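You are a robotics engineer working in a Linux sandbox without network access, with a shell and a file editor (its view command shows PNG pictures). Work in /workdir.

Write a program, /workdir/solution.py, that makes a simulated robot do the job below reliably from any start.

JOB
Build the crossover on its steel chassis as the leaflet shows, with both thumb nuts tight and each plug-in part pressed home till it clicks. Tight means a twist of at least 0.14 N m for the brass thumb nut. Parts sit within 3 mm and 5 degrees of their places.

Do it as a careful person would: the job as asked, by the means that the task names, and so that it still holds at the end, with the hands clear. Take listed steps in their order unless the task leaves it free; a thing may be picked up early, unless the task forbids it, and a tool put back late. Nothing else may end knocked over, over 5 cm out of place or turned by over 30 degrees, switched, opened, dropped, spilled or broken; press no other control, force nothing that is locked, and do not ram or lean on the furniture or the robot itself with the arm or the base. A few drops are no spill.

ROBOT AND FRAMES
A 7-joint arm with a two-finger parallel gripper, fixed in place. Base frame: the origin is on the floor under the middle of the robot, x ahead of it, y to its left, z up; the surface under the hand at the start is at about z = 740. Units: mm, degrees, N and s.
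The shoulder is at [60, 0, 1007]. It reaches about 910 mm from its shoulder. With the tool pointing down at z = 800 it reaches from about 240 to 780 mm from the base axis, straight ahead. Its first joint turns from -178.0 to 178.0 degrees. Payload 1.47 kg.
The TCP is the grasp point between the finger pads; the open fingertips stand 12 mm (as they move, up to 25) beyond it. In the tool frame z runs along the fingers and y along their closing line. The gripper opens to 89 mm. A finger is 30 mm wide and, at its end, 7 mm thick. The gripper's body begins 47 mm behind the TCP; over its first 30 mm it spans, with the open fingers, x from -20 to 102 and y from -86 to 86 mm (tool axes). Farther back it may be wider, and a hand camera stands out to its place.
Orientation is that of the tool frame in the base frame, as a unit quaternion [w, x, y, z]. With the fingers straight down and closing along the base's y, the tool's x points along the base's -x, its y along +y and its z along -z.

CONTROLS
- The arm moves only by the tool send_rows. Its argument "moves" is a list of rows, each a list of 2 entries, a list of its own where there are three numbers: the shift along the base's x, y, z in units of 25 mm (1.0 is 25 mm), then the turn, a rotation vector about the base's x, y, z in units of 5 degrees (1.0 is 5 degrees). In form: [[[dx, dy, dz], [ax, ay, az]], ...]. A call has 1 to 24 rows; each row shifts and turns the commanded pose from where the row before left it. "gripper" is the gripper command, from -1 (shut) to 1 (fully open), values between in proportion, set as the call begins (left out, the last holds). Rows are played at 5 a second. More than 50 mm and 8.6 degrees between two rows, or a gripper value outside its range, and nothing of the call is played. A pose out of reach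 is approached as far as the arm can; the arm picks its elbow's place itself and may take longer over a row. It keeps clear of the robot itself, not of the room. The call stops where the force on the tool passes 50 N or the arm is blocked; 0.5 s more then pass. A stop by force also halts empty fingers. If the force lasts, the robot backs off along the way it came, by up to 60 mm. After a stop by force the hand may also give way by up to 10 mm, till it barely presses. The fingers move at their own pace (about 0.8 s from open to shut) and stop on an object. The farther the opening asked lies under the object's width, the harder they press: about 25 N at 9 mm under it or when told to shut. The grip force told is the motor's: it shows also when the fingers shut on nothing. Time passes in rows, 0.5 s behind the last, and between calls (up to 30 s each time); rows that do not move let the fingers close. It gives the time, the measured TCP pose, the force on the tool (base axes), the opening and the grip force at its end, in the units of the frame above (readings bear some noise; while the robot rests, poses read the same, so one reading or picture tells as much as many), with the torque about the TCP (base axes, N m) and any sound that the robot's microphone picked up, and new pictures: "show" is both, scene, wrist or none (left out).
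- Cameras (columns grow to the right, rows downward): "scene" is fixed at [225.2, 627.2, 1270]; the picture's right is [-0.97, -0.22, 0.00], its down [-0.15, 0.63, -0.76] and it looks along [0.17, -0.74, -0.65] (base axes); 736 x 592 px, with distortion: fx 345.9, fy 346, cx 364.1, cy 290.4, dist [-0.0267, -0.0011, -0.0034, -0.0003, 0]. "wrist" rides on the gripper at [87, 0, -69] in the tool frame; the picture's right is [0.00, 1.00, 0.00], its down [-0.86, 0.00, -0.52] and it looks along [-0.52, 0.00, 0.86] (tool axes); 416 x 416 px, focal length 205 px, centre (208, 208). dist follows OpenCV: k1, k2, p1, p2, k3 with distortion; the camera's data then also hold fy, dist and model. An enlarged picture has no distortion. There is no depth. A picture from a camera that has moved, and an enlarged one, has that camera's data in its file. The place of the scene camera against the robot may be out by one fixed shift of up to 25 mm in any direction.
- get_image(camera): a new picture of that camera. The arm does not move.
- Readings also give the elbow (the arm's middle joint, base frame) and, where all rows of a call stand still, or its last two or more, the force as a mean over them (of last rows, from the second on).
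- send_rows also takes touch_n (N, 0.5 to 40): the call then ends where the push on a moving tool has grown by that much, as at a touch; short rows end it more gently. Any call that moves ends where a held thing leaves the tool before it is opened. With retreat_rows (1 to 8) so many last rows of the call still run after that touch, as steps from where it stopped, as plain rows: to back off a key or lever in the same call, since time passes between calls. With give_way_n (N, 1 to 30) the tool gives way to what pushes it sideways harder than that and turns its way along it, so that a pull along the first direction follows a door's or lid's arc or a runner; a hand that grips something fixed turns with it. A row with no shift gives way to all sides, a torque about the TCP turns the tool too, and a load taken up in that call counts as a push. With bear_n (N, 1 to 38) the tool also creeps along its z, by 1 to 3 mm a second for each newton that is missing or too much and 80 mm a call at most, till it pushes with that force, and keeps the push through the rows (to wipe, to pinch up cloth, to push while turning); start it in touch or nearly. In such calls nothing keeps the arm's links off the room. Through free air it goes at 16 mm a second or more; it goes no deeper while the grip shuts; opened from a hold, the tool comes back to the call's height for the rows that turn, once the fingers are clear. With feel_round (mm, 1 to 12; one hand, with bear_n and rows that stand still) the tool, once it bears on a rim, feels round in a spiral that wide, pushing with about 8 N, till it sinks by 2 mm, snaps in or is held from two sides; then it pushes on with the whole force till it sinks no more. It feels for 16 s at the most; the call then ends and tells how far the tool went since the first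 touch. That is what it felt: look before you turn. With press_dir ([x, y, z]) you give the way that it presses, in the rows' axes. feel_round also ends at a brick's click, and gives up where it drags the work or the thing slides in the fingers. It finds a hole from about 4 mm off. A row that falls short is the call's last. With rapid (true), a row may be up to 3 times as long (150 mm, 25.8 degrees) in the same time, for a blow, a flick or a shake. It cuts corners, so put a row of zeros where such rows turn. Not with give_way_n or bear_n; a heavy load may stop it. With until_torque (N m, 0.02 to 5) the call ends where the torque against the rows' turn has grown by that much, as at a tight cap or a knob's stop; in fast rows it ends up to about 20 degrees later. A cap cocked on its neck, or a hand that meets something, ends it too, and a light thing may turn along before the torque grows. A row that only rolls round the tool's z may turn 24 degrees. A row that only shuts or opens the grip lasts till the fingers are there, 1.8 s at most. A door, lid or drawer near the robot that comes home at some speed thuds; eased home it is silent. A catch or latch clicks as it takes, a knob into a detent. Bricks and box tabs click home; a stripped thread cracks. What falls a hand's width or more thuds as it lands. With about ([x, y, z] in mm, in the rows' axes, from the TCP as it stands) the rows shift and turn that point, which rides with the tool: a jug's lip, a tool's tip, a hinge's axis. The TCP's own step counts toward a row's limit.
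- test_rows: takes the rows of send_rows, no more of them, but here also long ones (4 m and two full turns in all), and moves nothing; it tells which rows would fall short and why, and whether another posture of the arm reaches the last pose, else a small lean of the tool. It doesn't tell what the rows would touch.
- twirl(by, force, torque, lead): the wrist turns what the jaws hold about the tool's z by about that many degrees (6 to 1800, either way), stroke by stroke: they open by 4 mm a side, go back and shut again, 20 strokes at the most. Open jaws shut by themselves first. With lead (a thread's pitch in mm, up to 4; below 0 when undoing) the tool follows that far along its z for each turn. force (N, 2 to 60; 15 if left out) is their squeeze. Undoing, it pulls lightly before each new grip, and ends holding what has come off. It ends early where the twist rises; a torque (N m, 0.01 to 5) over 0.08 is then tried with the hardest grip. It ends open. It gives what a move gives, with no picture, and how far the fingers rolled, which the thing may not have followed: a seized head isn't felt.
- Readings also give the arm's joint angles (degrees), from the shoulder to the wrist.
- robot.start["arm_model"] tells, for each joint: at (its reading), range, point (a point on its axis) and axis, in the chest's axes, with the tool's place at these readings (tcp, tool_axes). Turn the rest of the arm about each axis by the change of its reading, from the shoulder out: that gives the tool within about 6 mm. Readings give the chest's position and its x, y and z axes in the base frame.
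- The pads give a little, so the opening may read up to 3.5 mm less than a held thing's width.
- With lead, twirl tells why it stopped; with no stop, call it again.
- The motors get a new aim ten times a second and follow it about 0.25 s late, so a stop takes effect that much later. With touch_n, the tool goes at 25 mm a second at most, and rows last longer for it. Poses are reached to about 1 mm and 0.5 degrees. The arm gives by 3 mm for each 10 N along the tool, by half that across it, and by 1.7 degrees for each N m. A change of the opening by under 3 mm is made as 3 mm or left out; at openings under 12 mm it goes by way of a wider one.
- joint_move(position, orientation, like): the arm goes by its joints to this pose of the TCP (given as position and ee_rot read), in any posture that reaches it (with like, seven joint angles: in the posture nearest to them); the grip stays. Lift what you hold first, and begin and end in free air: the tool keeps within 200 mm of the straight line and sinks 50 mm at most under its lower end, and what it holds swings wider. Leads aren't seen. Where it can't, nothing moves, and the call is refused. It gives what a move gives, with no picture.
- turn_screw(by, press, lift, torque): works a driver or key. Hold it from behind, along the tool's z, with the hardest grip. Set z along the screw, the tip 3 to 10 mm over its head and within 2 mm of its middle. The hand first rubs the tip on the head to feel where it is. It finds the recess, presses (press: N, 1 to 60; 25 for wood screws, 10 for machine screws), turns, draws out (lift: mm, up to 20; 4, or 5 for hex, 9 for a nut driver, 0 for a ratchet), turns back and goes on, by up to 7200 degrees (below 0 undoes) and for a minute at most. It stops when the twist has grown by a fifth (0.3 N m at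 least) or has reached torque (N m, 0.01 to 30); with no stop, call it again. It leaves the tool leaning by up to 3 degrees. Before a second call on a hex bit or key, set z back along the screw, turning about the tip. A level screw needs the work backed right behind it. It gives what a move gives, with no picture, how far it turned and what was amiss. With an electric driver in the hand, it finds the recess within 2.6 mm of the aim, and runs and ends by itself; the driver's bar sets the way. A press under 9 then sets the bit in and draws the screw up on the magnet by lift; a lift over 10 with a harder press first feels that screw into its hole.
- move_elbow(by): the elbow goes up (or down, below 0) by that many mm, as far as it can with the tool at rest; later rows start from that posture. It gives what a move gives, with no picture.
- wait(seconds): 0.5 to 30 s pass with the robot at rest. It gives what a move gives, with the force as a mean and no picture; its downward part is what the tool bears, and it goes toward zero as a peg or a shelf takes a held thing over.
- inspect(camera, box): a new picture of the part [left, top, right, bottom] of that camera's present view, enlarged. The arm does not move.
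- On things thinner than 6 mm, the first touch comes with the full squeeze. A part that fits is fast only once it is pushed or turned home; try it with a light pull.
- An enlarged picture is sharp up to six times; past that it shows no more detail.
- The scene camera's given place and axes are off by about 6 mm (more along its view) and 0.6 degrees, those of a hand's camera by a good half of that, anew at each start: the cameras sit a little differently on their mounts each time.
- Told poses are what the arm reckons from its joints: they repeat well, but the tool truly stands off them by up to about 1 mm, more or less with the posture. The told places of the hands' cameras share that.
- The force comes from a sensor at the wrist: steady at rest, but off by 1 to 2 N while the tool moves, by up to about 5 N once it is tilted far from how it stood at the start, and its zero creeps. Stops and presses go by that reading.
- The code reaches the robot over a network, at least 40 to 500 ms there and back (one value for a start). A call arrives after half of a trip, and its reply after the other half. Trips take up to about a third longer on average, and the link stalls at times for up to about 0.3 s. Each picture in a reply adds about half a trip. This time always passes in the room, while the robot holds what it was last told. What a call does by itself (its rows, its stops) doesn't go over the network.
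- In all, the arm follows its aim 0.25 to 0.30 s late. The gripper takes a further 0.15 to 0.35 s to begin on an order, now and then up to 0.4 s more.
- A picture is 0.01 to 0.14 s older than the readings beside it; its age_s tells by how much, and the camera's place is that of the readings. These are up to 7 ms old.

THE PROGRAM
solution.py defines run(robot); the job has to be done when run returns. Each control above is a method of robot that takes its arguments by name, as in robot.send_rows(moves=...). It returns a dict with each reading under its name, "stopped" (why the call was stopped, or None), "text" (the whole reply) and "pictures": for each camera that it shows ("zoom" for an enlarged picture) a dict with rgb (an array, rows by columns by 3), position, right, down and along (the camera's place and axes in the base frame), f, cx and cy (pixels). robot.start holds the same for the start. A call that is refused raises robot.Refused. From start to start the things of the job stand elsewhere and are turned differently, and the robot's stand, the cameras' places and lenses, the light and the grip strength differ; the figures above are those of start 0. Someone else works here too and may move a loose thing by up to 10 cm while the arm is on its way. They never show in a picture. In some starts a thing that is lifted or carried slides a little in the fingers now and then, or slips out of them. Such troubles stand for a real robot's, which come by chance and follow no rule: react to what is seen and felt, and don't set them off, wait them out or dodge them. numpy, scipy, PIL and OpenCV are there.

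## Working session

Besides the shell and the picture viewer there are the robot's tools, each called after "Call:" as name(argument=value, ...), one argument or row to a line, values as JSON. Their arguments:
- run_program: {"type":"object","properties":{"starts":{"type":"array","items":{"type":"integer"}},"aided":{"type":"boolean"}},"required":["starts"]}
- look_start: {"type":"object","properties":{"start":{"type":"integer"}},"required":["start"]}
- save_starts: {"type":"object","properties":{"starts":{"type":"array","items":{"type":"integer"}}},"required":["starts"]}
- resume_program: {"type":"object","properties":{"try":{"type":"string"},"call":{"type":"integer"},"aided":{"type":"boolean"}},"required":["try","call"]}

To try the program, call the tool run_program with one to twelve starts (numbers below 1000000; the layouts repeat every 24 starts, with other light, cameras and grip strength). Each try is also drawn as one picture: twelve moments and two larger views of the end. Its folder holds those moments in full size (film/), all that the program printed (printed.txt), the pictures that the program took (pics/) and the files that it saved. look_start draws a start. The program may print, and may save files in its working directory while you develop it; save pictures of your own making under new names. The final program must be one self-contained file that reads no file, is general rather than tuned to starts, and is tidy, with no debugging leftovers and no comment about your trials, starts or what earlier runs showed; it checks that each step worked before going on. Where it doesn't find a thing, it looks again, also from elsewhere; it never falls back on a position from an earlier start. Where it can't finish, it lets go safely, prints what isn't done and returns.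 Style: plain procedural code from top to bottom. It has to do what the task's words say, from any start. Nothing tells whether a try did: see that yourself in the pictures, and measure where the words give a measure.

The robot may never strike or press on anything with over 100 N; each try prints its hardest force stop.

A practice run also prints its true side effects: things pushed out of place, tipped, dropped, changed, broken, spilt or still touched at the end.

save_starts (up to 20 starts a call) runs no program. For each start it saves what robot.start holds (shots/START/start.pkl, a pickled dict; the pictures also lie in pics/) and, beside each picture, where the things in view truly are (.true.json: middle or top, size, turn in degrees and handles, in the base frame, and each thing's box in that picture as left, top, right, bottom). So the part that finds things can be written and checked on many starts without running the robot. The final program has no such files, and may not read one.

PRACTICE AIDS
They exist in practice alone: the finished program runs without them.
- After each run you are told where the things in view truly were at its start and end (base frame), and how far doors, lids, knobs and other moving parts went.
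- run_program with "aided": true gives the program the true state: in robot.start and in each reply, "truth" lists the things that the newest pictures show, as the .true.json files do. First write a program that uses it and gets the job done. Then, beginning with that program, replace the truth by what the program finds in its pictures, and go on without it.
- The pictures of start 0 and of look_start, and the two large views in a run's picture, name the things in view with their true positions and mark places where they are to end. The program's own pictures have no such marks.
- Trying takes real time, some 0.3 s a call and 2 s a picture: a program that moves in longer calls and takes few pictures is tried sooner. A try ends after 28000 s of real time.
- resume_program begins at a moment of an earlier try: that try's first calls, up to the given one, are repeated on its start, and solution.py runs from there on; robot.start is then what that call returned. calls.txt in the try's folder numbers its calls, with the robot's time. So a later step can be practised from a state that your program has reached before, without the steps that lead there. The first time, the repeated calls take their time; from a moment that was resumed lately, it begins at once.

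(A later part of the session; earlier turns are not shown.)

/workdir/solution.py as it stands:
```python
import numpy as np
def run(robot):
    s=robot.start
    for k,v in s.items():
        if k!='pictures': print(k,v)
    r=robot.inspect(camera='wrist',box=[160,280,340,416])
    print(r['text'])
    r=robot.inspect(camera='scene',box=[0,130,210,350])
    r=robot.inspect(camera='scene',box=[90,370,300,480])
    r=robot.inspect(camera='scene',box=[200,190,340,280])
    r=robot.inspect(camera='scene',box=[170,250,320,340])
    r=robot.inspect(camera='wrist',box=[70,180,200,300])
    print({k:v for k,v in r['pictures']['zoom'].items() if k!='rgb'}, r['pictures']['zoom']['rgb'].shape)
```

```bash
cd /workdir; cat > sv.py <<'EOF'
import json,pickle,glob
for s in range(20):
    d={}
    for c in ['scene','wrist']:
        for t in json.load(open(f'shots/{s}/pics/000_{c}.true.json'))['things']:
            d[(t['name'],tuple(t.get('centre',[])))]=t
    st=pickle.load(open(f'shots/{s}/start.pkl','rb'))
    print('==',s,st['position'],st['chest position'],st['pictures']['scene']['position'])
    print('; '.join((f"{t['name'].split()[0][:5]}{int(t['size'][0])} {[int(x) for x in t['centre']]} y{int(t['yaw'])} t{t['tilt']}".replace(', ',',') if 'size' in t else str(t)) for t in d.values()))
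EOF
python3 sv.py | tail -n +7
```

```text
== 3 [425.4, -181.7, 1052.1] [-0.1, 0.0, 1006.9] [ 393.5  484.7 1424. ]
cross250 [615,236,770] y90 t0; nylon16 [496,468,746] y179 t0; nylon16 [399,557,746] y-55 t0; circu230 [641,516,772] y67 t0; large52 [763,8,760] y175 t0; small40 [794,-75,755] y-28 t18; brass22 [762,-187,750] y-178 t43; brass22 [555,-179,754] y132 t0; can26 [696,79,757] y51 t77; can20 [564,-10,758] y-48 t90; film36 [631,-19,757] y-83 t90; film28 [625,-145,760] y-90 t0; ceram46 [541,-75,754] y172 t88; ceram34 [612,-83,754] y100 t90; termi24 [525,-130,748] y-113 t90; {'name': 'blue shorts', 'centre': [453.0, -343.0, 830.0], 'corners': [[296.0, -320.0, 757.0], [341.0, -428.0, 769.0], [570.0, -385.0, 794.0], [529.0, -252.0, 851.0]], 'top_z': 922.0, 'own_corners': [[473.0, -299.0, 807.0], [324.0, -316.0, 765.0], [343.0, -412.0, 773.0], [486.0, -419.0, 764.0]], 'lies_open': 0.18, 'neck': [385.0, -355.0, 780.0], 'box': [26, 44, 170, 250]}
== 4 [403.4, 105.4, 1031.1] [-0.0, 0.1, 1007.0] [  69.  -477.  1281.8]
cross250 [637,168,770] y98 t0; nylon16 [513,455,746] y-131 t0; nylon16 [530,388,746] y134 t0; nylon16 [564,432,754] y19 t0; circu230 [627,493,772] y-23 t0; large52 [754,-14,760] y110 t0; small40 [797,-98,754] y-75 t16; brass22 [783,-239,749] y-35 t23; brass22 [651,-245,746] y66 t0; can26 [802,-162,757] y-29 t76; can20 [560,-196,758] y53 t90; film36 [630,-124,757] y-70 t90; film28 [603,-195,755] y58 t90; ceram46 [566,-54,754] y138 t90; ceram34 [678,-129,754] y78 t90; termi24 [549,-117,756] y-129 t90
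== 5 [293.3, -274.0, 1019.8] [0.1, -0.2, 1007.0] [ 230.6  630.  1429. ]
cross250 [572,132,770] y-154 t0; nylon16 [547,454,754] y26 t0; nylon16 [580,529,754] y121 t0; nylon16 [596,298,754] y53 t0; nylon16 [561,366,754] y-105 t0; circu230 [735,418,772] y1 t0; large52 [761,-50,760] y27 t0; small40 [796,-169,755] y30 t16; brass22 [724,-276,754] y57 t0; brass22 [628,-288,750] y173 t40; can26 [677,-57,761] y-75 t90; can20 [669,-217,758] y45 t90; film36 [527,-162,753] y40 t82; film28 [623,-221,755] y1 t90; ceram46 [529,-109,751] y-43 t98; ceram34 [564,-213,754] y-144 t90
== 6 [466.3, -29.5, 1005.5] [0.0, 0.0, 1007.0] [ 229.   630.5 1267.8]
cross250 [681,219,770] y-92 t0; nylon16 [564,327,746] y53 t0; circu230 [513,496,768] y-130 t8; large52 [740,15,760] y-90 t0; small40 [716,-52,757] y-31 t0; brass22 [775,-151,754] y-58 t0; brass22 [708,-114,754] y65 t0; can26 [670,20,768] y-90 t0; can20 [629,4,758] y-13 t90; film36 [641,-56,757] y-103 t90; film28 [560,-4,755] y130 t90; ceram46 [595,-137,754] y86 t90; ceram34 [529,-78,749] y88 t0; termi24 [530,-133,748] y-150 t90; compo240 [665,-60,744] y-90 t0; {'name': 'blue shorts', 'centre': [453.0, -343.0, 830.0], 'corners': [[296.0, -320.0, 757.0], [341.0, -428.0, 769.0], [570.0, -385.0, 794.0], [529.0, -252.0, 851.0]], 'top_z': 922.0, 'own_corners': [[473.0, -299.0, 807.0], [324.0, -316.0, 765.0], [343.0, -412.0, 773.0], [486.0, -419.0, 764.0]], 'lies_open': 0.18, 'neck': [385.0, -355.0, 780.0], 'box': [0, 71, 53, 240]}
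== 7 [422.0, 8.2, 1034.0] [-0.1, 0.0, 1007.1] [ 400.5 -628.2 1268.2]
cross250 [719,186,770] y-89 t0; nylon16 [578,283,746] y118 t0; nylon16 [598,364,754] y-91 t0; circu230 [630,501,772] y20 t0; large52 [745,-186,760] y-11 t0; small40 [679,20,755] y-1 t17; brass22 [793,-2,750] y93 t39; brass22 [663,-229,754] y-10 t0; can26 [741,-8,761] y-60 t90; can20 [625,-137,758] y13 t90; film36 [669,-115,757] y26 t90; film28 [585,-38,755] y-33 t90; ceram46 [546,-146,754] y71 t90; ceram34 [681,-50,754] y123 t90; termi24 [536,-86,754] y-43 t103; compo240 [665,-110,744] y-90 t0
== 8 [329.7, -271.1, 1085.6] [-0.0, -0.0, 1007.0] [ 234.8  481.6 1270. ]
cross250 [737,174,770] y-87 t0; nylon16 [541,483,746] y146 t0; nylon16 [582,354,746] y163 t0; nylon16 [612,269,746] y-90 t0; circu230 [668,512,772] y-165 t0; large52 [709,-22,760] y12 t0; small40 [762,-127,757] y-143 t0; brass22 [849,-215,751] y-94 t90; brass22 [550,-241,746] y-115 t0; can26 [776,27,757] y52 t76; can20 [656,-130,758] y7 t90; film36 [658,-90,757] y153 t90; film28 [596,-146,755] y-92 t90; ceram46 [717,-202,754] y-74 t90; ceram34 [574,-46,746] y-73 t90; termi24 [612,-193,756] y83 t90
== 9 [355.6, 334.1, 1001.0] [0.1, 0.0, 1006.8] [ 415.8  638.6 1426.1]
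cross250 [677,132,770] y-93 t0; nylon16 [676,516,754] y-30 t0; nylon16 [532,533,746] y53 t0; nylon16 [563,365,754] y-11 t0; nylon16 [552,243,746] y-10 t0; circu230 [678,385,772] y7 t0; large52 [701,-70,760] y-125 t0; small40 [791,-160,756] y-127 t20; brass22 [714,-199,754] y-105 t0; brass22 [649,-275,754] y-15 t0; can26 [783,-302,753] y-138 t90; can20 [648,-139,758] y-44 t90; film36 [549,-146,757] y168 t90; film28 [614,-212,755] y-15 t90; ceram46 [590,-90,757] y-90 t0; ceram34 [665,-202,754] y180 t90
== 10 [468.7, -256.1, 985.8] [-0.1, 0.1, 1007.1] [ 225.6  626.8 1270.5]
cross250 [601,74,770] y-4 t0; circu230 [594,346,772] y-66 t0; large52 [765,-123,760] y-7 t0; small40 [744,-211,757] y-88 t0; brass22 [769,-321,754] y126 t0; brass22 [605,-342,748] y-77 t20; can26 [664,-33,753] y-74 t90; can20 [627,-152,758] y-91 t90; film36 [525,-202,749] y75 t90; film28 [632,-296,760] y-88 t0; ceram46 [666,-147,754] y-87 t90; ceram34 [582,-190,754] y-52 t90; termi24 [563,-258,756] y-133 t90; {'name': 'blue shorts', 'centre': [453.0, -493.0, 830.0], 'corners': [[296.0, -470.0, 757.0], [341.0, -578.0, 769.0], [570.0, -535.0, 794.0], [529.0, -402.0, 851.0]], 'top_z': 922.0, 'own_corners': [[473.0, -449.0, 807.0], [324.0, -466.0, 765.0], [343.0, -562.0, 773.0], [486.0, -569.0, 764.0]], 'lies_open': 0.18, 'neck': [385.0, -505.0, 780.0], 'box': [0, 0, 102, 258]}; {'name': 'beige shorts', 'centre': [450.0, -483.0, 770.0], 'corners': [[298.0, -448.0, 746.0], [336.0, -575.0, 748.0], [557.0, -536.0, 745.0], [525.0, -390.0, 773.0]], 'top_z': 815.0, 'own_corners': [[459.0, -438.0, 745.0], [328.0, -448.0, 745.0], [330.0, -552.0, 749.0], [479.0, -577.0, 746.0]], 'lies_open': 0.18, 'neck': [373.0, -504.0, 745.0], 'box': [10, 0, 122, 215]}; compo240 [669,-209,744] y-88 t0
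== 11 [445.1, -127.6, 1058.7] [0.0, 0.0, 1006.9] [ 234.9  485.4 1267.3]
cross250 [685,162,770] y-85 t0; nylon16 [648,582,754] y-58 t0; nylon16 [533,350,746] y-165 t0; circu230 [554,435,770] y144 t8; large52 [740,-35,760] y-90 t0; small40 [790,-129,756] y19 t22; brass22 [727,-242,751] y-175 t90; brass22 [671,-213,754] y-56 t0; can26 [670,-30,768] y-90 t0; can20 [527,-90,750] y-130 t90; film36 [590,-152,757] y6 t90; film28 [535,-174,752] y167 t86; ceram46 [615,-197,754] y166 t90; ceram34 [660,-76,754] y125 t90; termi24 [539,-40,755] y41 t74; {'name': 'blue shorts', 'centre': [453.0, -393.0, 830.0], 'corners': [[296.0, -370.0, 757.0], [341.0, -478.0, 769.0], [570.0, -435.0, 794.0], [529.0, -302.0, 851.0]], 'top_z': 922.0, 'own_corners': [[473.0, -349.0, 807.0], [324.0, -366.0, 765.0], [343.0, -462.0, 773.0], [486.0, -469.0, 764.0]], 'lies_open': 0.18, 'neck': [385.0, -405.0, 780.0], 'box': [0, 32, 108, 239]}
== 12 [458.3, -67.6, 1080.3] [-0.1, -0.1, 1006.9] [ 219.2  629.3 1427.1]
cross250 [641,72,770] y-85 t0; nylon16 [523,397,746] y69 t0; nylon16 [438,416,746] y-61 t0; nylon16 [547,293,754] y129 t0; nylon16 [663,246,754] y-123 t0; circu230 [652,373,772] y-15 t0; large52 [756,-126,760] y-80 t0; small40 [768,-243,757] y-48 t0; brass22 [774,-338,750] y163 t41; brass22 [638,-328,754] y129 t0; can26 [680,-105,761] y-58 t90; can20 [676,-170,758] y-3 t90; film36 [524,-211,753] y-163 t90; film28 [624,-260,755] y-60 t90; ceram46 [590,-140,757] y-90 t0; ceram34 [550,-139,754] y87 t90
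== 13 [381.7, -195.3, 1060.5] [-0.1, -0.1, 1007.2] [ 406.7 -629.4 1268. ]
cross250 [588,121,770] y172 t0; nylon16 [508,441,746] y-100 t0; nylon16 [434,400,746] y-66 t0; nylon16 [550,243,746] y19 t0; nylon16 [524,325,746] y174 t0; circu230 [669,444,772] y-10 t0; large52 [740,-85,760] y-90 t0; small40 [775,-179,757] y14 t0; brass22 [795,-126,748] y21 t19; brass22 [463,-291,746] y-85 t0; can26 [693,5,753] y-124 t90; can20 [690,-110,758] y-29 t90; film36 [527,-109,749] y-78 t90; film28 [653,-235,755] y-108 t90; ceram46 [665,-177,754] y70 t90; ceram34 [574,-137,754] y158 t90
== 14 [452.9, -96.7, 1059.2] [-0.3, 0.1, 1007.0] [ 238.   485.1 1271.8]
cross250 [665,120,770] y-90 t0; nylon16 [464,396,746] y-64 t0; nylon16 [625,286,754] y-81 t0; nylon16 [547,220,746] y102 t0; circu230 [671,411,772] y143 t0; large52 [772,-48,760] y166 t0; small40 [767,-213,757] y-152 t0; brass22 [775,-268,754] y34 t0; brass22 [708,-287,750] y-17 t48; can26 [758,-140,761] y18 t90; can20 [645,-140,758] y7 t90; film36 [660,-195,762] y-90 t0; film28 [567,-209,755] y120 t90; ceram46 [562,-147,754] y-89 t90; ceram34 [610,-230,754] y-70 t90; termi24 [522,-213,748] y-21 t90
== 15 [371.0, 126.1, 1076.5] [-0.1, -0.0, 1007.2] [ 396.7 -625.9 1271. ]
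cross250 [721,185,770] y-87 t0; nylon16 [482,528,746] y-58 t0; nylon16 [507,457,746] y24 t0; nylon16 [574,358,746] y87 t0; nylon16 [590,269,746] y-6 t0; circu230 [695,489,772] y-173 t0; large52 [816,-6,760] y148 t0; small40 [775,-113,757] y154 t0; brass22 [834,-177,754] y129 t0; brass22 [646,-247,746] y105 t0; can26 [711,4,761] y56 t90; can20 [735,-52,758] y23 t90; film36 [638,-192,757] y88 t90; film28 [671,-113,755] y49 t90; ceram46 [640,-40,757] y-90 t0; ceram34 [599,-93,754] y13 t90
== 16 [363.2, -138.7, 1084.6] [-0.1, -0.1, 1007.0] [  64.2  481.7 1269.6]
cross250 [693,70,770] y-90 t0; nylon16 [537,306,746] y12 t0; nylon16 [544,219,746] y110 t0; circu230 [527,376,769] y-16 t9; large52 [740,-135,760] y-90 t0; small40 [761,-300,757] y-83 t0; brass22 [612,-349,746] y-16 t0; can26 [638,-95,761] y36 t89; can20 [656,-190,758] y5 t90; film36 [532,-254,754] y29 t84; film28 [635,-149,755] y-122 t90; ceram46 [614,-290,754] y111 t90; ceram34 [568,-169,754] y45 t90; termi24 [675,-283,756] y-148 t90; {'name': 'blue shorts', 'centre': [453.0, -493.0, 830.0], 'corners': [[296.0, -470.0, 757.0], [341.0, -578.0, 769.0], [570.0, -535.0, 794.0], [529.0, -402.0, 851.0]], 'top_z': 922.0, 'own_corners': [[473.0, -449.0, 807.0], [324.0, -466.0, 765.0], [343.0, -562.0, 773.0], [486.0, -569.0, 764.0]], 'lies_open': 0.18, 'neck': [385.0, -505.0, 780.0], 'box': [0, 97, 82, 263]}
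== 17 [383.1, 259.6, 1054.6] [-0.1, -0.1, 1007.0] [ 216.4 -481.5 1425.6]
cross250 [629,184,770] y11 t0; nylon16 [499,396,746] y-169 t0; nylon16 [569,585,754] y135 t0; nylon16 [535,358,746] y-92 t0; circu230 [672,422,772] y-162 t0; large52 [674,-14,760] y-116 t0; small40 [740,-115,757] y-90 t0; brass22 [795,-220,748] y-102 t20; brass22 [569,-239,748] y-148 t20; can26 [775,-54,761] y3 t90; can20 [522,-114,750] y-83 t90; film36 [525,-159,753] y-175 t90; film28 [676,-97,755] y-105 t90; ceram46 [546,-64,754] y173 t90; ceram34 [631,-172,754] y-93 t90; termi24 [668,-141,756] y-140 t90
== 18 [451.7, -102.0, 1051.2] [-0.1, -0.1, 1007.1] [ 231.   630.7 1270.6]
cross250 [599,219,770] y166 t0; nylon16 [481,636,746] y99 t0; nylon16 [549,414,754] y-40 t6; circu230 [507,476,768] y32 t7; large52 [760,4,760] y28 t0; small40 [741,-90,757] y91 t0; brass22 [757,-192,751] y180 t90; brass22 [658,-197,746] y21 t0; can26 [692,33,761] y41 t90; can20 [608,-122,758] y-28 t90; film36 [660,-95,762] y-90 t0; film28 [551,-81,755] y81 t90; ceram46 [612,-21,754] y25 t90; ceram34 [528,-26,746] y-113 t90; termi24 [551,-135,756] y153 t90; {'name': 'blue shorts', 'centre': [453.0, -343.0, 830.0], 'corners': [[296.0, -320.0, 757.0], [341.0, -428.0, 769.0], [570.0, -385.0, 794.0], [529.0, -252.0, 851.0]], 'top_z': 922.0, 'own_corners': [[473.0, -299.0, 807.0], [324.0, -316.0, 765.0], [343.0, -412.0, 773.0], [486.0, -419.0, 764.0]], 'lies_open': 0.18, 'neck': [385.0, -355.0, 780.0], 'box': [0, 21, 121, 232]}
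== 19 [371.0, 21.2, 1078.9] [-0.0, 0.2, 1007.1] [  75.6  488.9 1276.9]
cross250 [762,160,770] y97 t0; nylon16 [530,549,746] y106 t0; nylon16 [517,419,746] y-71 t0; nylon16 [694,321,749] y-105 t40; nylon16 [592,319,746] y-157 t0; circu230 [656,466,769] y92 t9; large52 [774,-45,760] y-96 t0; small40 [841,-132,756] y68 t21; brass22 [843,-220,750] y52 t42; brass22 [688,-226,754] y122 t0; can26 [720,-30,768] y-90 t0; can20 [517,-113,750] y175 t90; film36 [577,-172,749] y87 t90; film28 [697,-184,755] y-175 t90; ceram46 [648,-59,754] y51 t90; ceram34 [706,-146,754] y157 t90
```

View /workdir/pics/m0.png

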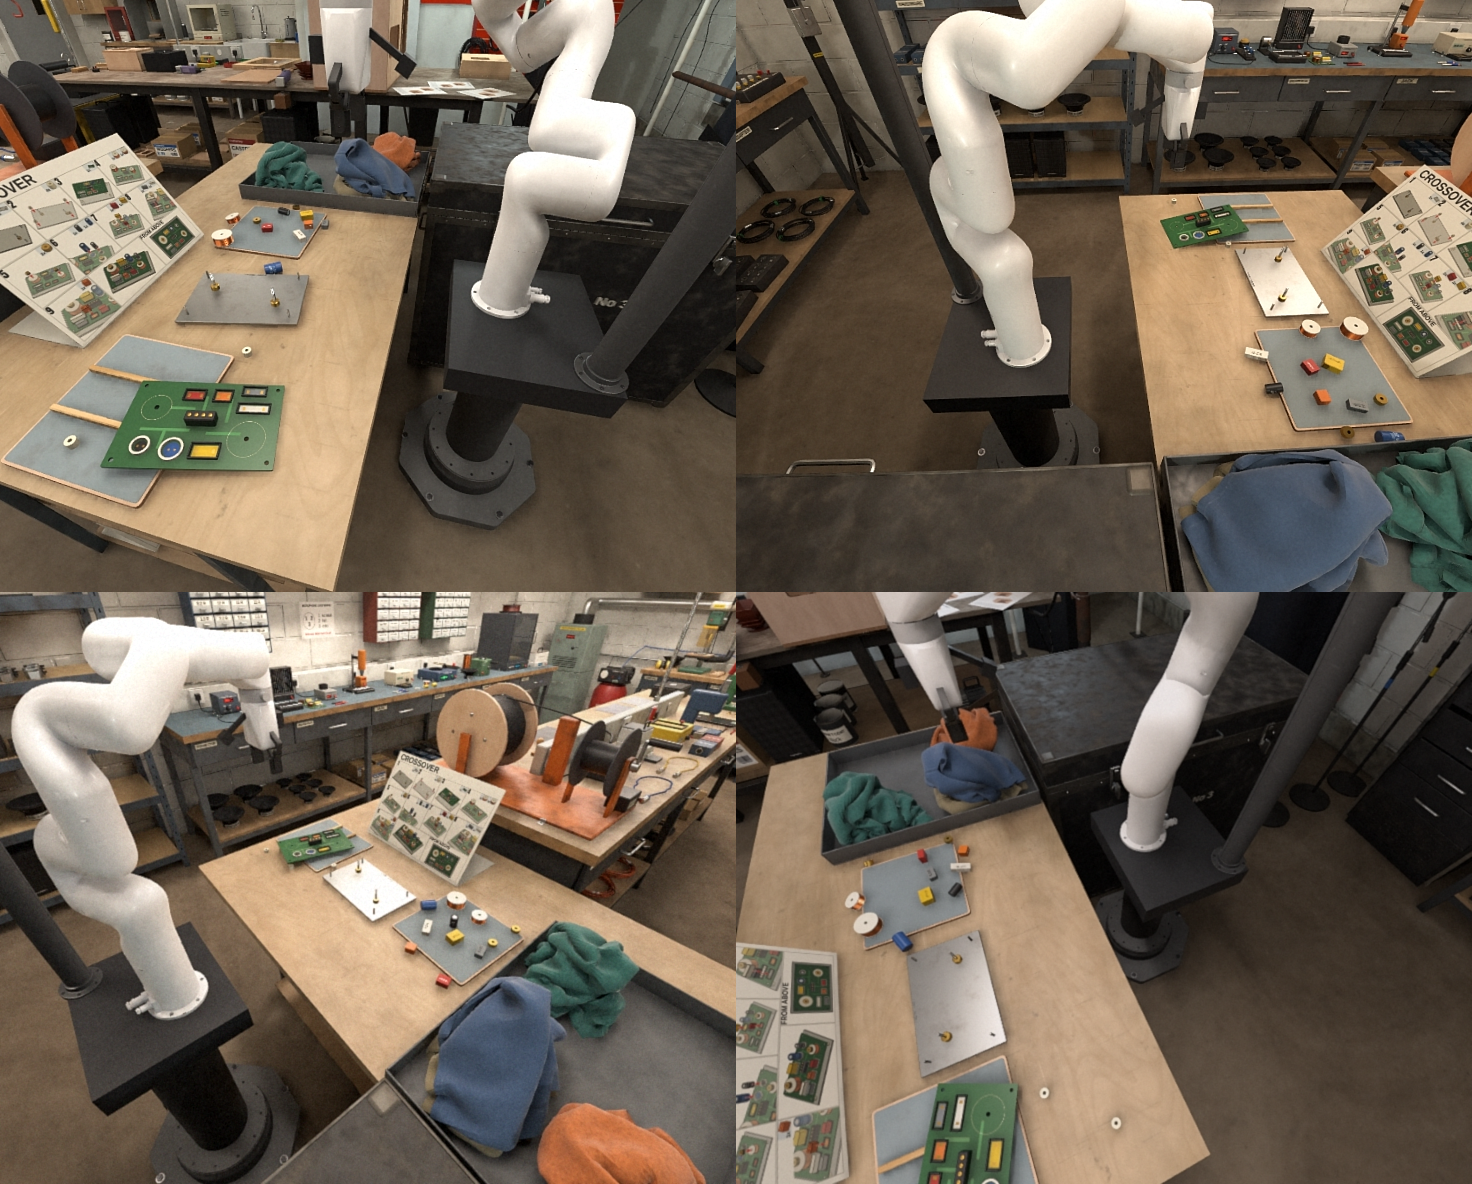

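View /workdir/pics/m4.png

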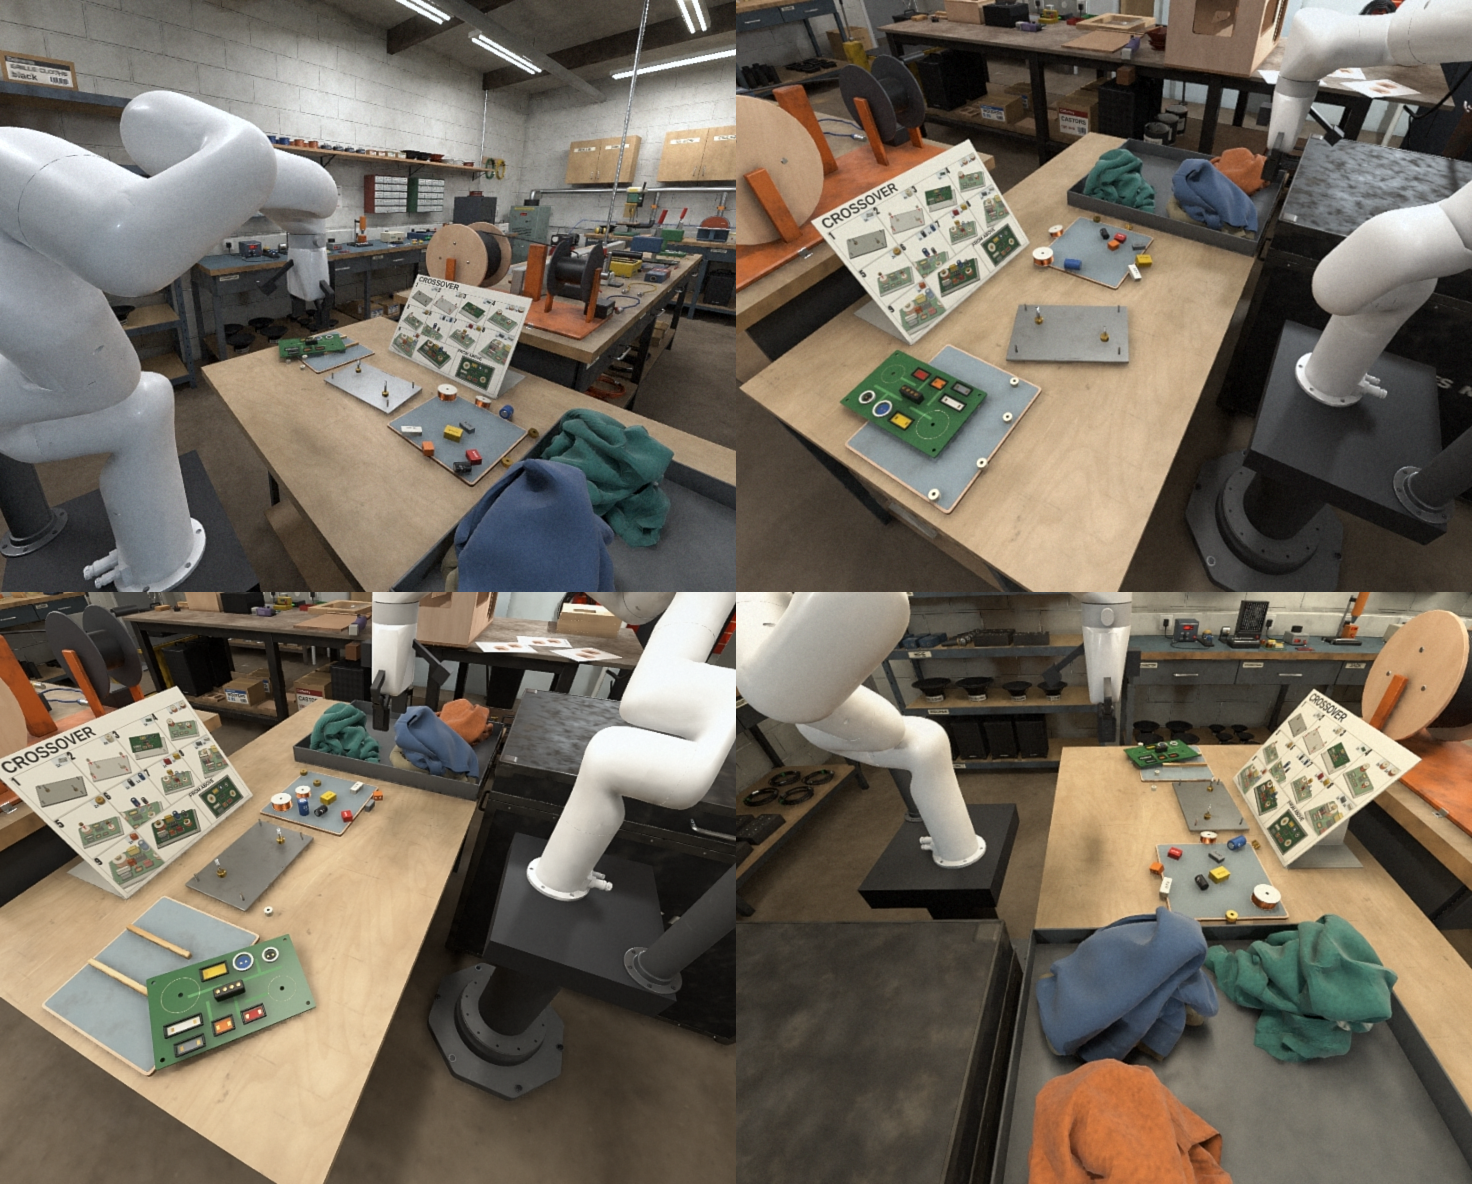

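View /workdir/pics/m8.png

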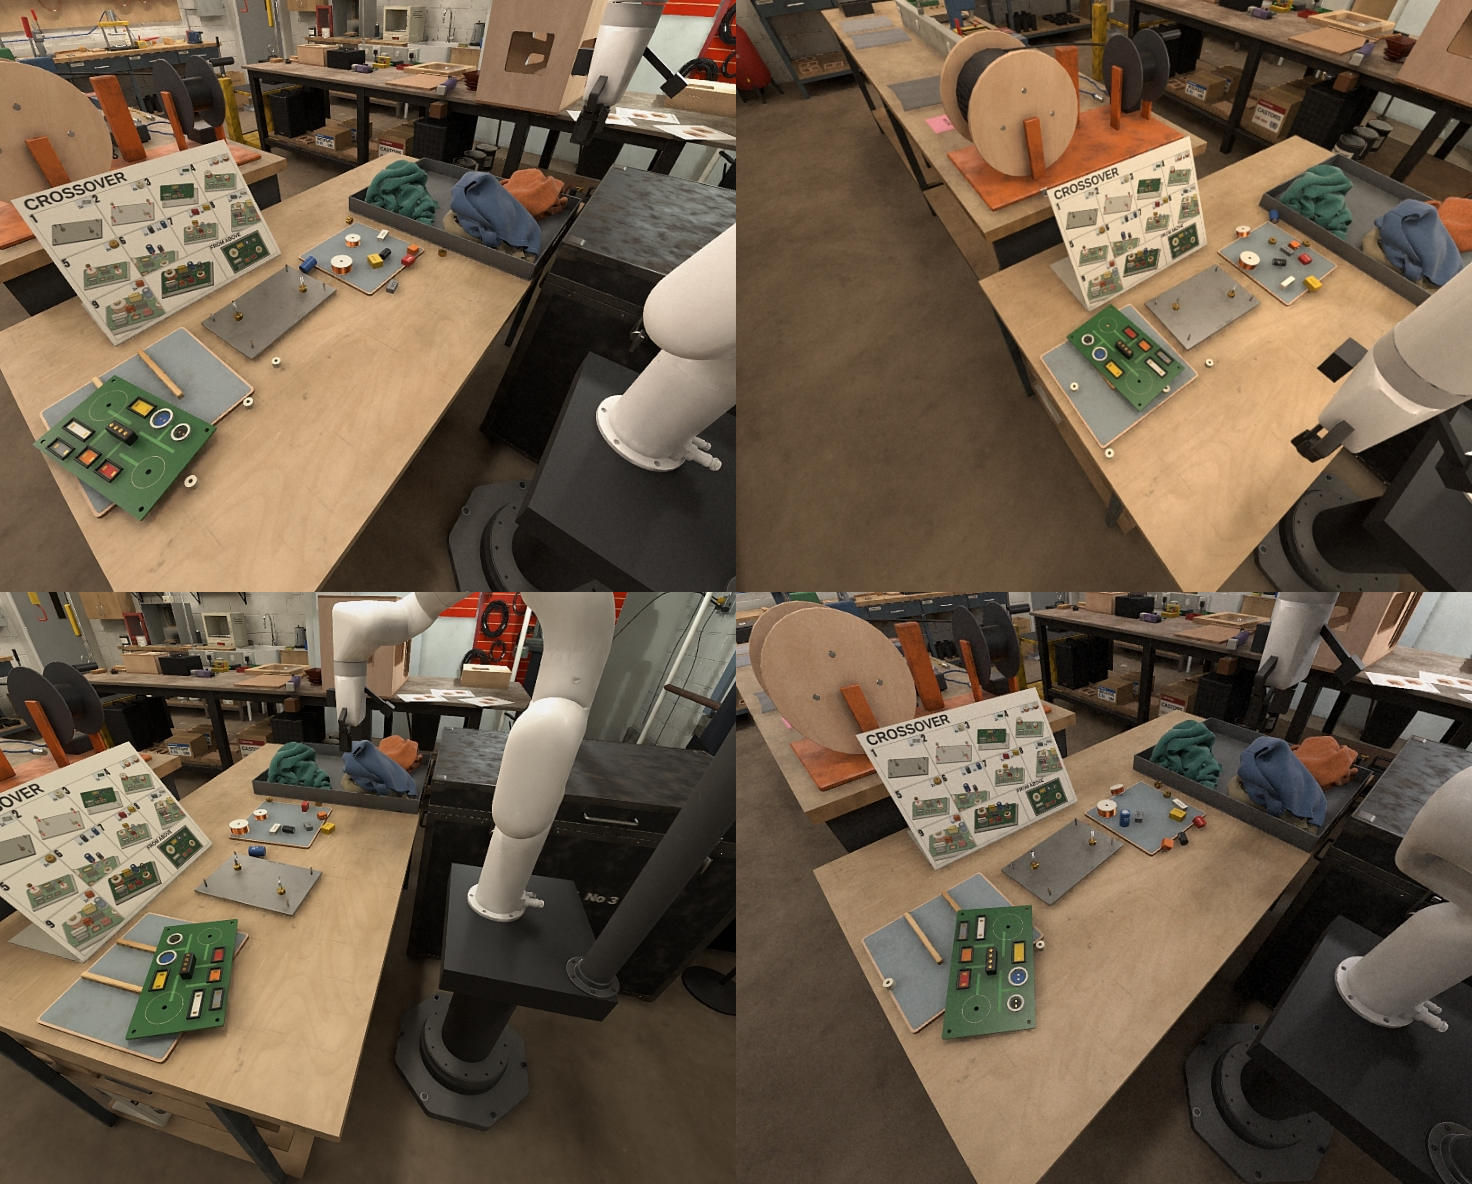

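```bash
mkdir -p /workdir/dev; cd /workdir; cat > dev/x0.py <<'EOF'
import numpy as np, cv2, json, pickle
from scipy.spatial.transform import Rotation as Rot
def quat2R(q): return Rot.from_quat([q[1],q[2],q[3],q[0]]).as_matrix()
def R2quat(R):
    q=Rot.from_matrix(R).as_quat(); return [float(q[3]),float(q[0]),float(q[1]),float(q[2])]
def rot(axis,deg): 
    a=np.array(axis,float); return Rot.from_rotvec(a/np.linalg.norm(a)*np.radians(deg)).as_matrix()
DOWN=np.diag([-1.,1.,-1.])
def tool(yaw,tilt=0): return rot([0,0,1],yaw)@rot([0,1,0],-tilt)@DOWN
CAM=np.array([87.,0,-69]); LOOK=np.array([-0.5161,0,0.8565])
class A: pass
S=A()
def upd(r):
    S.r=r; S.p=np.array(r['position'],float); S.R=quat2R(r['ee_rot']); return r
def go(robot,p,R=None,step=40,**kw):
    R=S.R if R is None else R
    d=np.array(p,float)-S.p; w=Rot.from_matrix(R@S.R.T).as_rotvec(degrees=True)
    n=int(max(1,np.ceil(np.linalg.norm(d)/step),np.ceil(np.linalg.norm(w)/7.5)))
    rows=[[list(d/n/25),list(w/n/5)]]*n
    for i in range(0,n,24):
        r=upd(robot.send_rows(moves=rows[i:i+24],**kw))
        if r['stopped']: print('STOP',r['stopped']); break
    return r
def aim(target,dist,yaw,tilt):
    R=tool(yaw,tilt); return np.array(target,float)-R@LOOK*dist-R@CAM,R
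def proj(pic,P):
    d=np.array(P,float)-pic['position']; z=d@pic['along']
    return np.array([pic['cx']+pic['f']*(d@pic['right'])/z,pic['cy']+pic['f']*(d@pic['down'])/z])
def zoom(robot,u,v,h):
    u=min(max(u,h),416-h); v=min(max(v,h),416-h)
    return robot.inspect(camera='wrist',box=[int(u-h),int(v-h),int(u+h),int(v+h)])
EOF
cat > dev/t1.py <<'EOF'
def run(robot):
    upd(robot.start)
    p,R=aim([900,180,850],330,0,22)
    r=go(robot,p,R,show='both'); print(r['text']); print(p)
    r=go(robot,p,R); print(r['text'])
    for v in (110,210,310):
        for u in (110,210,310):
            zoom(robot,u,v,58)
    print(robot.test_rows(moves=[[[20,0,-8],[0,0,0]]]))
EOF
cat dev/x0.py dev/t1.py > solution.py
```

```text
(no output)
```

Call:
run_program(
  starts=[0],
)

```text
start 0: the program ran to its end; ended at 9 s after 12 calls; force stops 0; side effects: none; picture: runs/003_start0/film.png
truly, at the start (base frame, mm): crossover chassis middle [600.0, 127.0, 770.0], turned 11.0 degrees; nylon spacer middle [696.0, 490.0, 754.0], turned -6.0 degrees; nylon spacer middle [528.0, 266.0, 746.0], turned -168.0 degrees; circuit board middle [523.0, 415.0, 765.0], turned 16.0 degrees; large copper coil middle [766.0, -64.0, 760.0], turned 43.0 degrees; small copper coil middle [798.0, -175.0, 754.0], turned -166.0 degrees; brass thumb nut middle [724.0, -177.0, 754.0], turned 160.0 degrees; brass thumb nut middle [651.0, -292.0, 746.0], turned -123.0 degrees; can capacitor middle [584.0, 23.0, 753.0], turned -54.0 degrees; can capacitor middle [669.0, -243.0, 758.0], turned 76.0 degrees; film capacitor middle [594.0, -236.0, 757.0], turned 30.0 degrees; film capacitor middle [677.0, -146.0, 755.0], turned -161.0 degrees; ceramic resistor middle [574.0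, -128.0, 754.0], turned -45.0 degrees; ceramic resistor middle [531.0, -216.0, 746.0], turned 102.0 degrees; terminal plug middle [571.0, -188.0, 756.0], turned -156.0 degrees
truly, at the end (base frame, mm): crossover chassis middle [600.0, 127.0, 770.0], turned 11.0 degrees; nylon spacer middle [696.0, 490.0, 754.0], turned -6.0 degrees; nylon spacer middle [528.0, 266.0, 746.0], turned -168.0 degrees; circuit board middle [523.0, 415.0, 765.0], turned 16.0 degrees; large copper coil middle [766.0, -64.0, 760.0], turned 43.0 degrees; small copper coil middle [798.0, -175.0, 754.0], turned -166.0 degrees; brass thumb nut middle [724.0, -177.0, 754.0], turned 160.0 degrees; brass thumb nut middle [651.0, -292.0, 746.0], turned -123.0 degrees; can capacitor middle [584.0, 23.0, 753.0], turned -54.0 degrees; can capacitor middle [669.0, -243.0, 758.0], turned 76.0 degrees; film capacitor middle [594.0, -236.0, 757.0], turned 30.0 degrees; film capacitor middle [677.0, -146.0, 755.0], turned -161.0 degrees; ceramic resistor middle [574.0, -128.0, 754.0], turned -45.0 degrees; ceramic resistor middle [531.0, -216.0, 746.0], turned 102.0 degrees; terminal plug middle [571.0, -188.0, 756.0], turned -156.0 degrees; crossover leaflet middle [937.0, 121.0, 873.0], turned -89.0 degrees
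time: 2.8
position: [742.6, 178.9, 1017.1]
ee_rot: [0.188, 0.001, 0.982, 0.002]
contact_force: [0.8, 0.1, 0.5]
wrist_torque: [0.0, 0.12, -0.01]
grip_width: 88.8
grasp_force: 0.0
joint angles: [158.4, -47.6, -114.4, 70.3, -56.1, 69.6, -139.5]
elbow: [292.9, -40.0, 1188.0]
joints allow a turn about the tool's z of: [320.0, -40.0]
chest position: [-0.0, 0.1, 1007.2]
chest axes: [[1.0, 0.0001, 0.0], [-0.0001, 1.0, 0.0], [0.0, 0.0, 1.0]]
[ 742.72070587  180.         1016.87859549]
time: 4.2
position: [741.8, 180.0, 1016.6]
ee_rot: [0.194, 0.0, 0.981, -0.001]
contact_force: [-0.5, -0.1, 0.3]
wrist_torque: [0.02, -0.04, 0.0]
grip_width: 88.8
grasp_force: 0.0
joint angles: [158.0, -47.1, -114.4, 71.6, -56.8, 68.6, -138.7]
elbow: [291.1, -42.1, 1190.0]
joints allow a turn about the tool's z of: [320.0, -40.0]
chest position: [-0.0, 0.1, 1007.2]
chest axes: [[1.0, 0.0, 0.0], [0.0, 1.0, 0.0], [0.0, 0.0, 1.0]]
{'stopped': None, 'text': 'would fall short: row 1 (row 1: joint 1 at its end (1 is at the shoulder); short by 461.0 mm and 0.0 degrees; no clear posture reaches the last pose from here)', 'would fall short': 'row 1 (row 1: joint 1 at its end (1 is at the shoulder); short by 461.0 mm and 0.0 degrees; no clear posture reaches the last pose from here)', 'pictures': {}}
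```

```bash
cd /workdir; cat > dev/mont.py <<'EOF'
import sys,glob
from PIL import Image
def mont(files,out,cols=3,size=None,rot=0):
    ims=[Image.open(f).convert('RGB') for f in files]
    if size: ims=[i.resize((size,int(size*i.height/i.width)),Image.LANCZOS) for i in ims]
    w=max(i.width for i in ims);h=max(i.height for i in ims)
    rows=(len(ims)+cols-1)//cols
    W=Image.new('RGB',(w*cols,h*rows))
    for k,i in enumerate(ims): W.paste(i,(w*(k%cols),h*(k//cols)))
    if rot: W=W.rotate(rot,expand=True)
    W.save(out)
if __name__=='__main__':
    mont(sys.argv[4:],sys.argv[1],int(sys.argv[2]),int(sys.argv[3]))
EOF
ls runs/003_start0/pics; python3 -c "
import sys; sys.path.insert(0,'dev')
from mont import *
mont(sorted(glob.glob('runs/003_start0/pics/*zoom.png')),'pics/a.png',3,None,180)"
```

```text
000_scene.json
000_scene.png
000_wrist.json
000_wrist.png
001_scene.json
001_scene.png
001_wrist.json
001_wrist.png
003_zoom.json
003_zoom.png
004_zoom.json
004_zoom.png
005_zoom.json
005_zoom.png
006_zoom.json
006_zoom.png
007_zoom.json
007_zoom.png
008_zoom.json
008_zoom.png
009_zoom.json
009_zoom.png
010_zoom.json
010_zoom.png
012_zoom.json
012_zoom.png
```

View /workdir/pics/a.png

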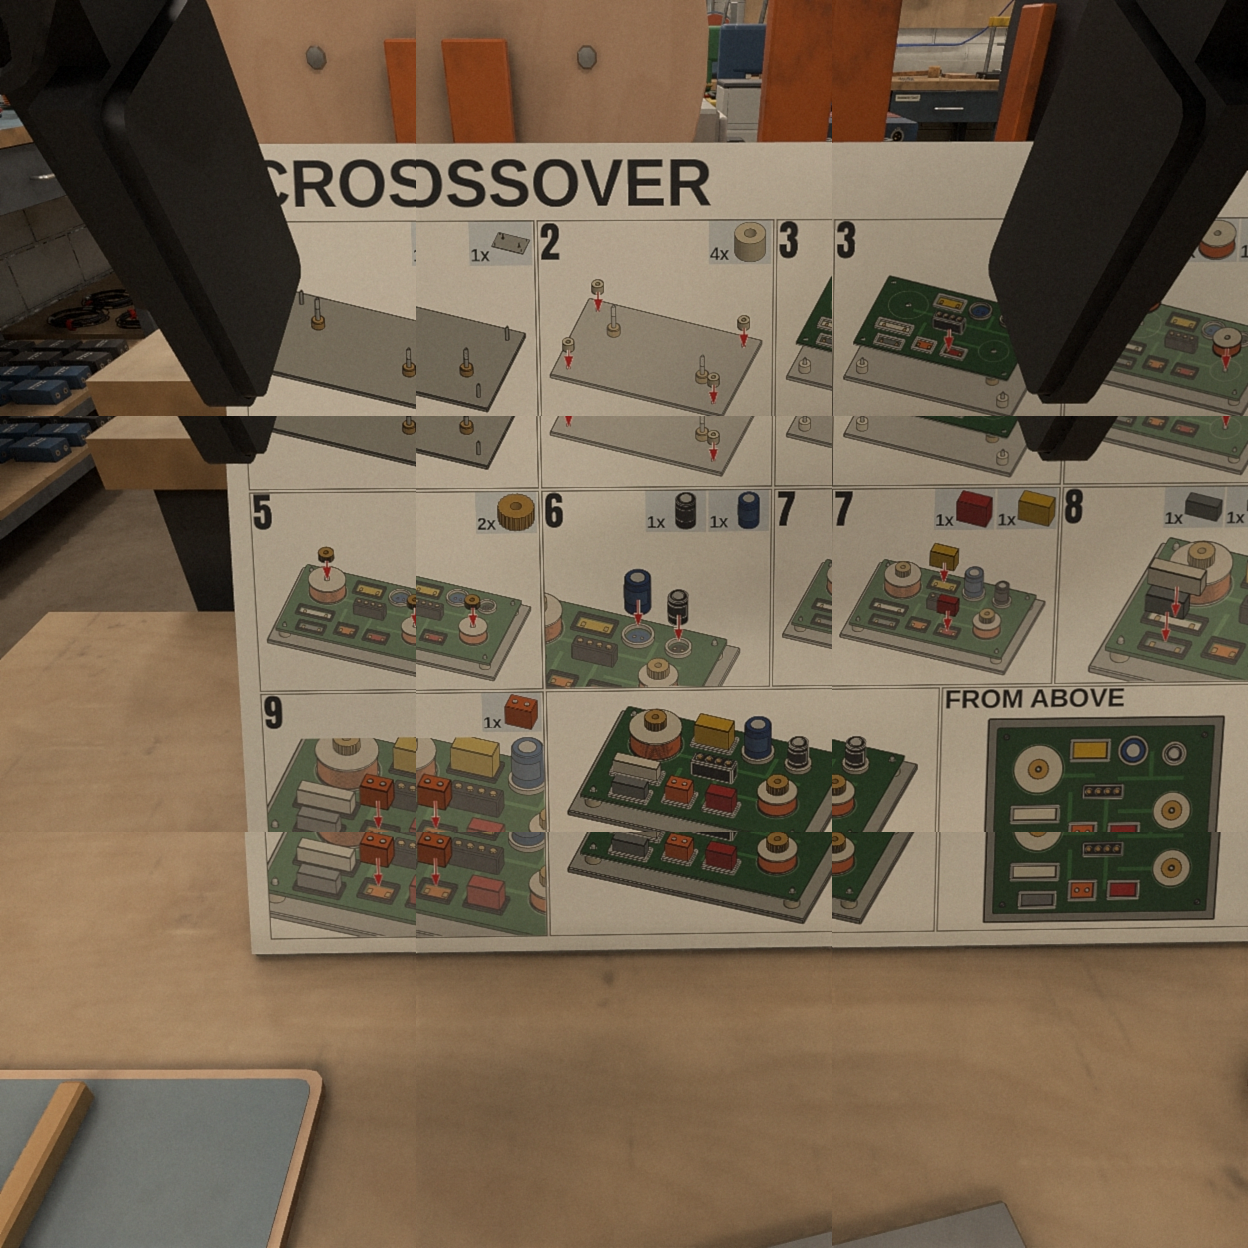

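```bash
cd /workdir; cat > dev/t1.py <<'EOF'
def run(robot):
    upd(robot.start)
    T=robot.start['truth']
    p,R=aim([900,180,850],330,0,22)
    r=go(robot,p,R)
    zoom(robot,230,240,35); zoom(robot,200,180,35);zoom(robot,110,130,40);zoom(robot,190,130,40);zoom(robot,280,130,40);zoom(robot,100,190,35)
    go(robot,[500,0,950],tool(0))
    for yaw in (0,-75,75):
      for t in T[8:]:
        c=np.array(t['centre'])
        p,R=aim(c,190,yaw,12)
        p+=R@np.array([25,0,0])
        r=go(robot,p,R)
        print(t['name'],np.round(p),r['position'],r['joint angles'])
        pc=dict(position=S.p+S.R@CAM,along=S.R@LOOK,right=S.R[:,1],down=np.cross(S.R@LOOK,S.R[:,1]),f=205.1,cx=208,cy=208)
        u,v=proj(pc,c); zoom(robot,u,v,35)
EOF
cat dev/x0.py dev/t1.py > solution.py
```

```text
(no output)
```

Call:
run_program(
  starts=[0],
  aided=true,
)

```text
start 0: the program ran to its end; ended at 60 s after 50 calls; force stops 0; side effects: none; picture: runs/004_start0/film.png
truly, at the start (base frame, mm): crossover chassis middle [600.0, 127.0, 770.0], turned 11.0 degrees; nylon spacer middle [696.0, 490.0, 754.0], turned -6.0 degrees; nylon spacer middle [528.0, 266.0, 746.0], turned -168.0 degrees; circuit board middle [523.0, 415.0, 765.0], turned 16.0 degrees; large copper coil middle [766.0, -64.0, 760.0], turned 43.0 degrees; small copper coil middle [798.0, -175.0, 754.0], turned -166.0 degrees; brass thumb nut middle [724.0, -177.0, 754.0], turned 160.0 degrees; brass thumb nut middle [651.0, -292.0, 746.0], turned -123.0 degrees; can capacitor middle [584.0, 23.0, 753.0], turned -54.0 degrees; can capacitor middle [669.0, -243.0, 758.0], turned 76.0 degrees; film capacitor middle [594.0, -236.0, 757.0], turned 30.0 degrees; film capacitor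 middle [677.0, -146.0, 755.0], turned -161.0 degrees; ceramic resistor middle [574.0, -128.0, 754.0], turned -45.0 degrees; ceramic resistor middle [531.0, -216.0, 746.0], turned 102.0 degrees; terminal plug middle [571.0, -188.0, 756.0], turned -156.0 degrees
truly, at the end (base frame, mm): crossover chassis middle [600.0, 127.0, 770.0], turned 11.0 degrees; nylon spacer middle [696.0, 490.0, 754.0], turned -6.0 degrees; nylon spacer middle [528.0, 266.0, 746.0], turned -168.0 degrees; circuit board middle [523.0, 415.0, 765.0], turned 16.0 degrees; large copper coil middle [766.0, -64.0, 760.0], turned 43.0 degrees; small copper coil middle [798.0, -175.0, 754.0], turned -166.0 degrees; brass thumb nut middle [724.0, -177.0, 754.0], turned 160.0 degrees; can capacitor middle [584.0, 23.0, 753.0], turned -54.0 degrees; film capacitor middle [594.0, -236.0, 757.0], turned 30.0 degrees; film capacitor middle [677.0, -146.0, 755.0], turned -161.0 degrees; ceramic resistor middle [574.0, -128.0, 754.0], turned -45.0 degrees; ceramic resistor middle [531.0, -216.0, 746.0], turned 102.0 degrees; terminal plug middle [571.0, -188.0, 756.0], turned -156.0 degrees; component board middle [665.0, -160.0, 744.0], turned -90.0 degrees; beige shorts middle [450.0, -433.0, 770.0], its own corners (two of the hem, then the upper outer ends) [[459.0, -388.0, 745.0], [328.0, -398.0, 745.0], [330.0, -502.0, 749.0], [479.0, -527.0, 746.0]], the middle of its top edge [373.0, -454.0, 745.0], 18% lying open; blue shorts middle [453.0, -443.0, 830.0], its own corners (two of the hem, then the upper outer ends) [[473.0, -399.0, 807.0], [324.0, -416.0, 765.0], [343.0, -512.0, 773.0], [486.0, -519.0, 764.0]], the middle of its top edge [385.0, -455.0, 780.0], 18% lying open
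can capacitor [529.  23. 837.] [530.0, 22.2, 837.4] [102.9, -35.9, -98.7, 133.3, -57.5, 42.9, -137.1]
can capacitor [ 614. -243.  842.] [614.1, -242.5, 841.9] [100.4, -53.5, -111.3, 101.7, -56.5, 54.1, -172.1]
film capacitor [ 539. -236.  841.] [537.9, -236.4, 841.0] [84.2, -46.4, -105.1, 119.4, -56.9, 47.7, -170.4]
film capacitor [ 622. -146.  839.] [622.8, -147.3, 839.1] [106.1, -49.9, -110.6, 108.3, -58.4, 51.4, -159.8]
ceramic resistor [ 519. -128.  838.] [520.5, -126.7, 838.9] [83.9, -40.7, -98.5, 131.7, -57.2, 43.6, -157.4]
ceramic resistor [ 476. -216.  830.] [475.7, -216.3, 829.5] [69.9, -44.0, -98.1, 133.1, -59.2, 43.7, -169.0]
terminal plug [ 516. -188.  840.] [515.6, -187.9, 839.7] [79.6, -43.8, -99.9, 128.2, -57.9, 45.7, -165.0]
can capacitor [570.  76. 837.] [570.3, 75.9, 838.0] [139.6, -32.7, -120.4, 114.1, -48.3, 58.8, -60.1]
can capacitor [ 655. -190.  842.] [654.9, -189.3, 841.9] [127.5, -45.3, -129.5, 91.2, -51.8, 61.3, -90.4]
film capacitor [ 580. -183.  841.] [579.3, -183.5, 841.0] [114.6, -33.2, -124.7, 111.6, -49.0, 52.5, -88.9]
film capacitor [663. -93. 839.] [663.0, -93.9, 840.0] [135.8, -44.1, -129.2, 93.3, -51.6, 62.6, -80.8]
ceramic resistor [560. -75. 838.] [560.7, -73.9, 837.9] [120.0, -28.0, -120.3, 119.7, -47.1, 52.0, -77.1]
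ceramic resistor [ 517. -163.  830.] [516.6, -163.2, 830.4] [103.6, -23.2, -118.4, 127.4, -46.3, 43.9, -88.1]
terminal plug [ 557. -135.  840.] [556.9, -135.1, 839.8] [113.1, -28.7, -120.4, 119.0, -47.9, 51.0, -83.5]
can capacitor [570. -30. 837.] [563.3, -56.7, 838.5] [100.0, -101.9, -75.4, 121.1, -94.4, 96.6, -175.1]
can capacitor [ 655. -296.  842.] [564.4, -58.7, 838.7] [98.3, -94.0, -79.5, 120.7, -89.4, 89.3, -175.2]
film capacitor [ 580. -289.  841.] [564.3, -57.8, 838.0] [98.3, -94.1, -79.5, 120.8, -89.5, 89.2, -175.1]
film capacitor [ 663. -199.  839.] [564.3, -57.8, 838.0] [98.3, -94.1, -79.5, 120.8, -89.5, 89.2, -175.1]
ceramic resistor [ 560. -181.  838.] [564.3, -57.8, 838.0] [98.3, -94.1, -79.5, 120.8, -89.5, 89.2, -175.1]
ceramic resistor [ 517. -269.  830.] [564.3, -57.8, 838.0] [98.3, -94.1, -79.5, 120.8, -89.5, 89.2, -175.1]
terminal plug [ 557. -241.  840.] [564.3, -57.8, 838.0] [98.3, -94.1, -79.5, 120.8, -89.5, 89.2, -175.1]
```

```bash
cd /workdir; python3 -c "
import sys; sys.path.insert(0,'dev')
from mont import *
f=sorted(glob.glob('runs/004_start0/pics/*zoom.png'))
mont(f[:6],'pics/a.png',3,400,180);mont(f[6:20],'pics/b.png',5,290,180)"; cat runs/004_start0/calls.txt | tail -18 | cut -c1-250
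```

```text
33 41.9 s send_rows
34 42.2 s inspect
35 44.4 s send_rows
36 44.8 s inspect
37 50.0 s send_rows
38 50.5 s inspect
39 51.7 s send_rows
40 52.0 s inspect
41 53.4 s send_rows
42 53.7 s inspect
43 54.9 s send_rows
44 55.2 s inspect
45 56.4 s send_rows
46 56.8 s inspect
47 58.0 s send_rows
48 58.4 s inspect
49 59.6 s send_rows
50 59.9 s inspect
```

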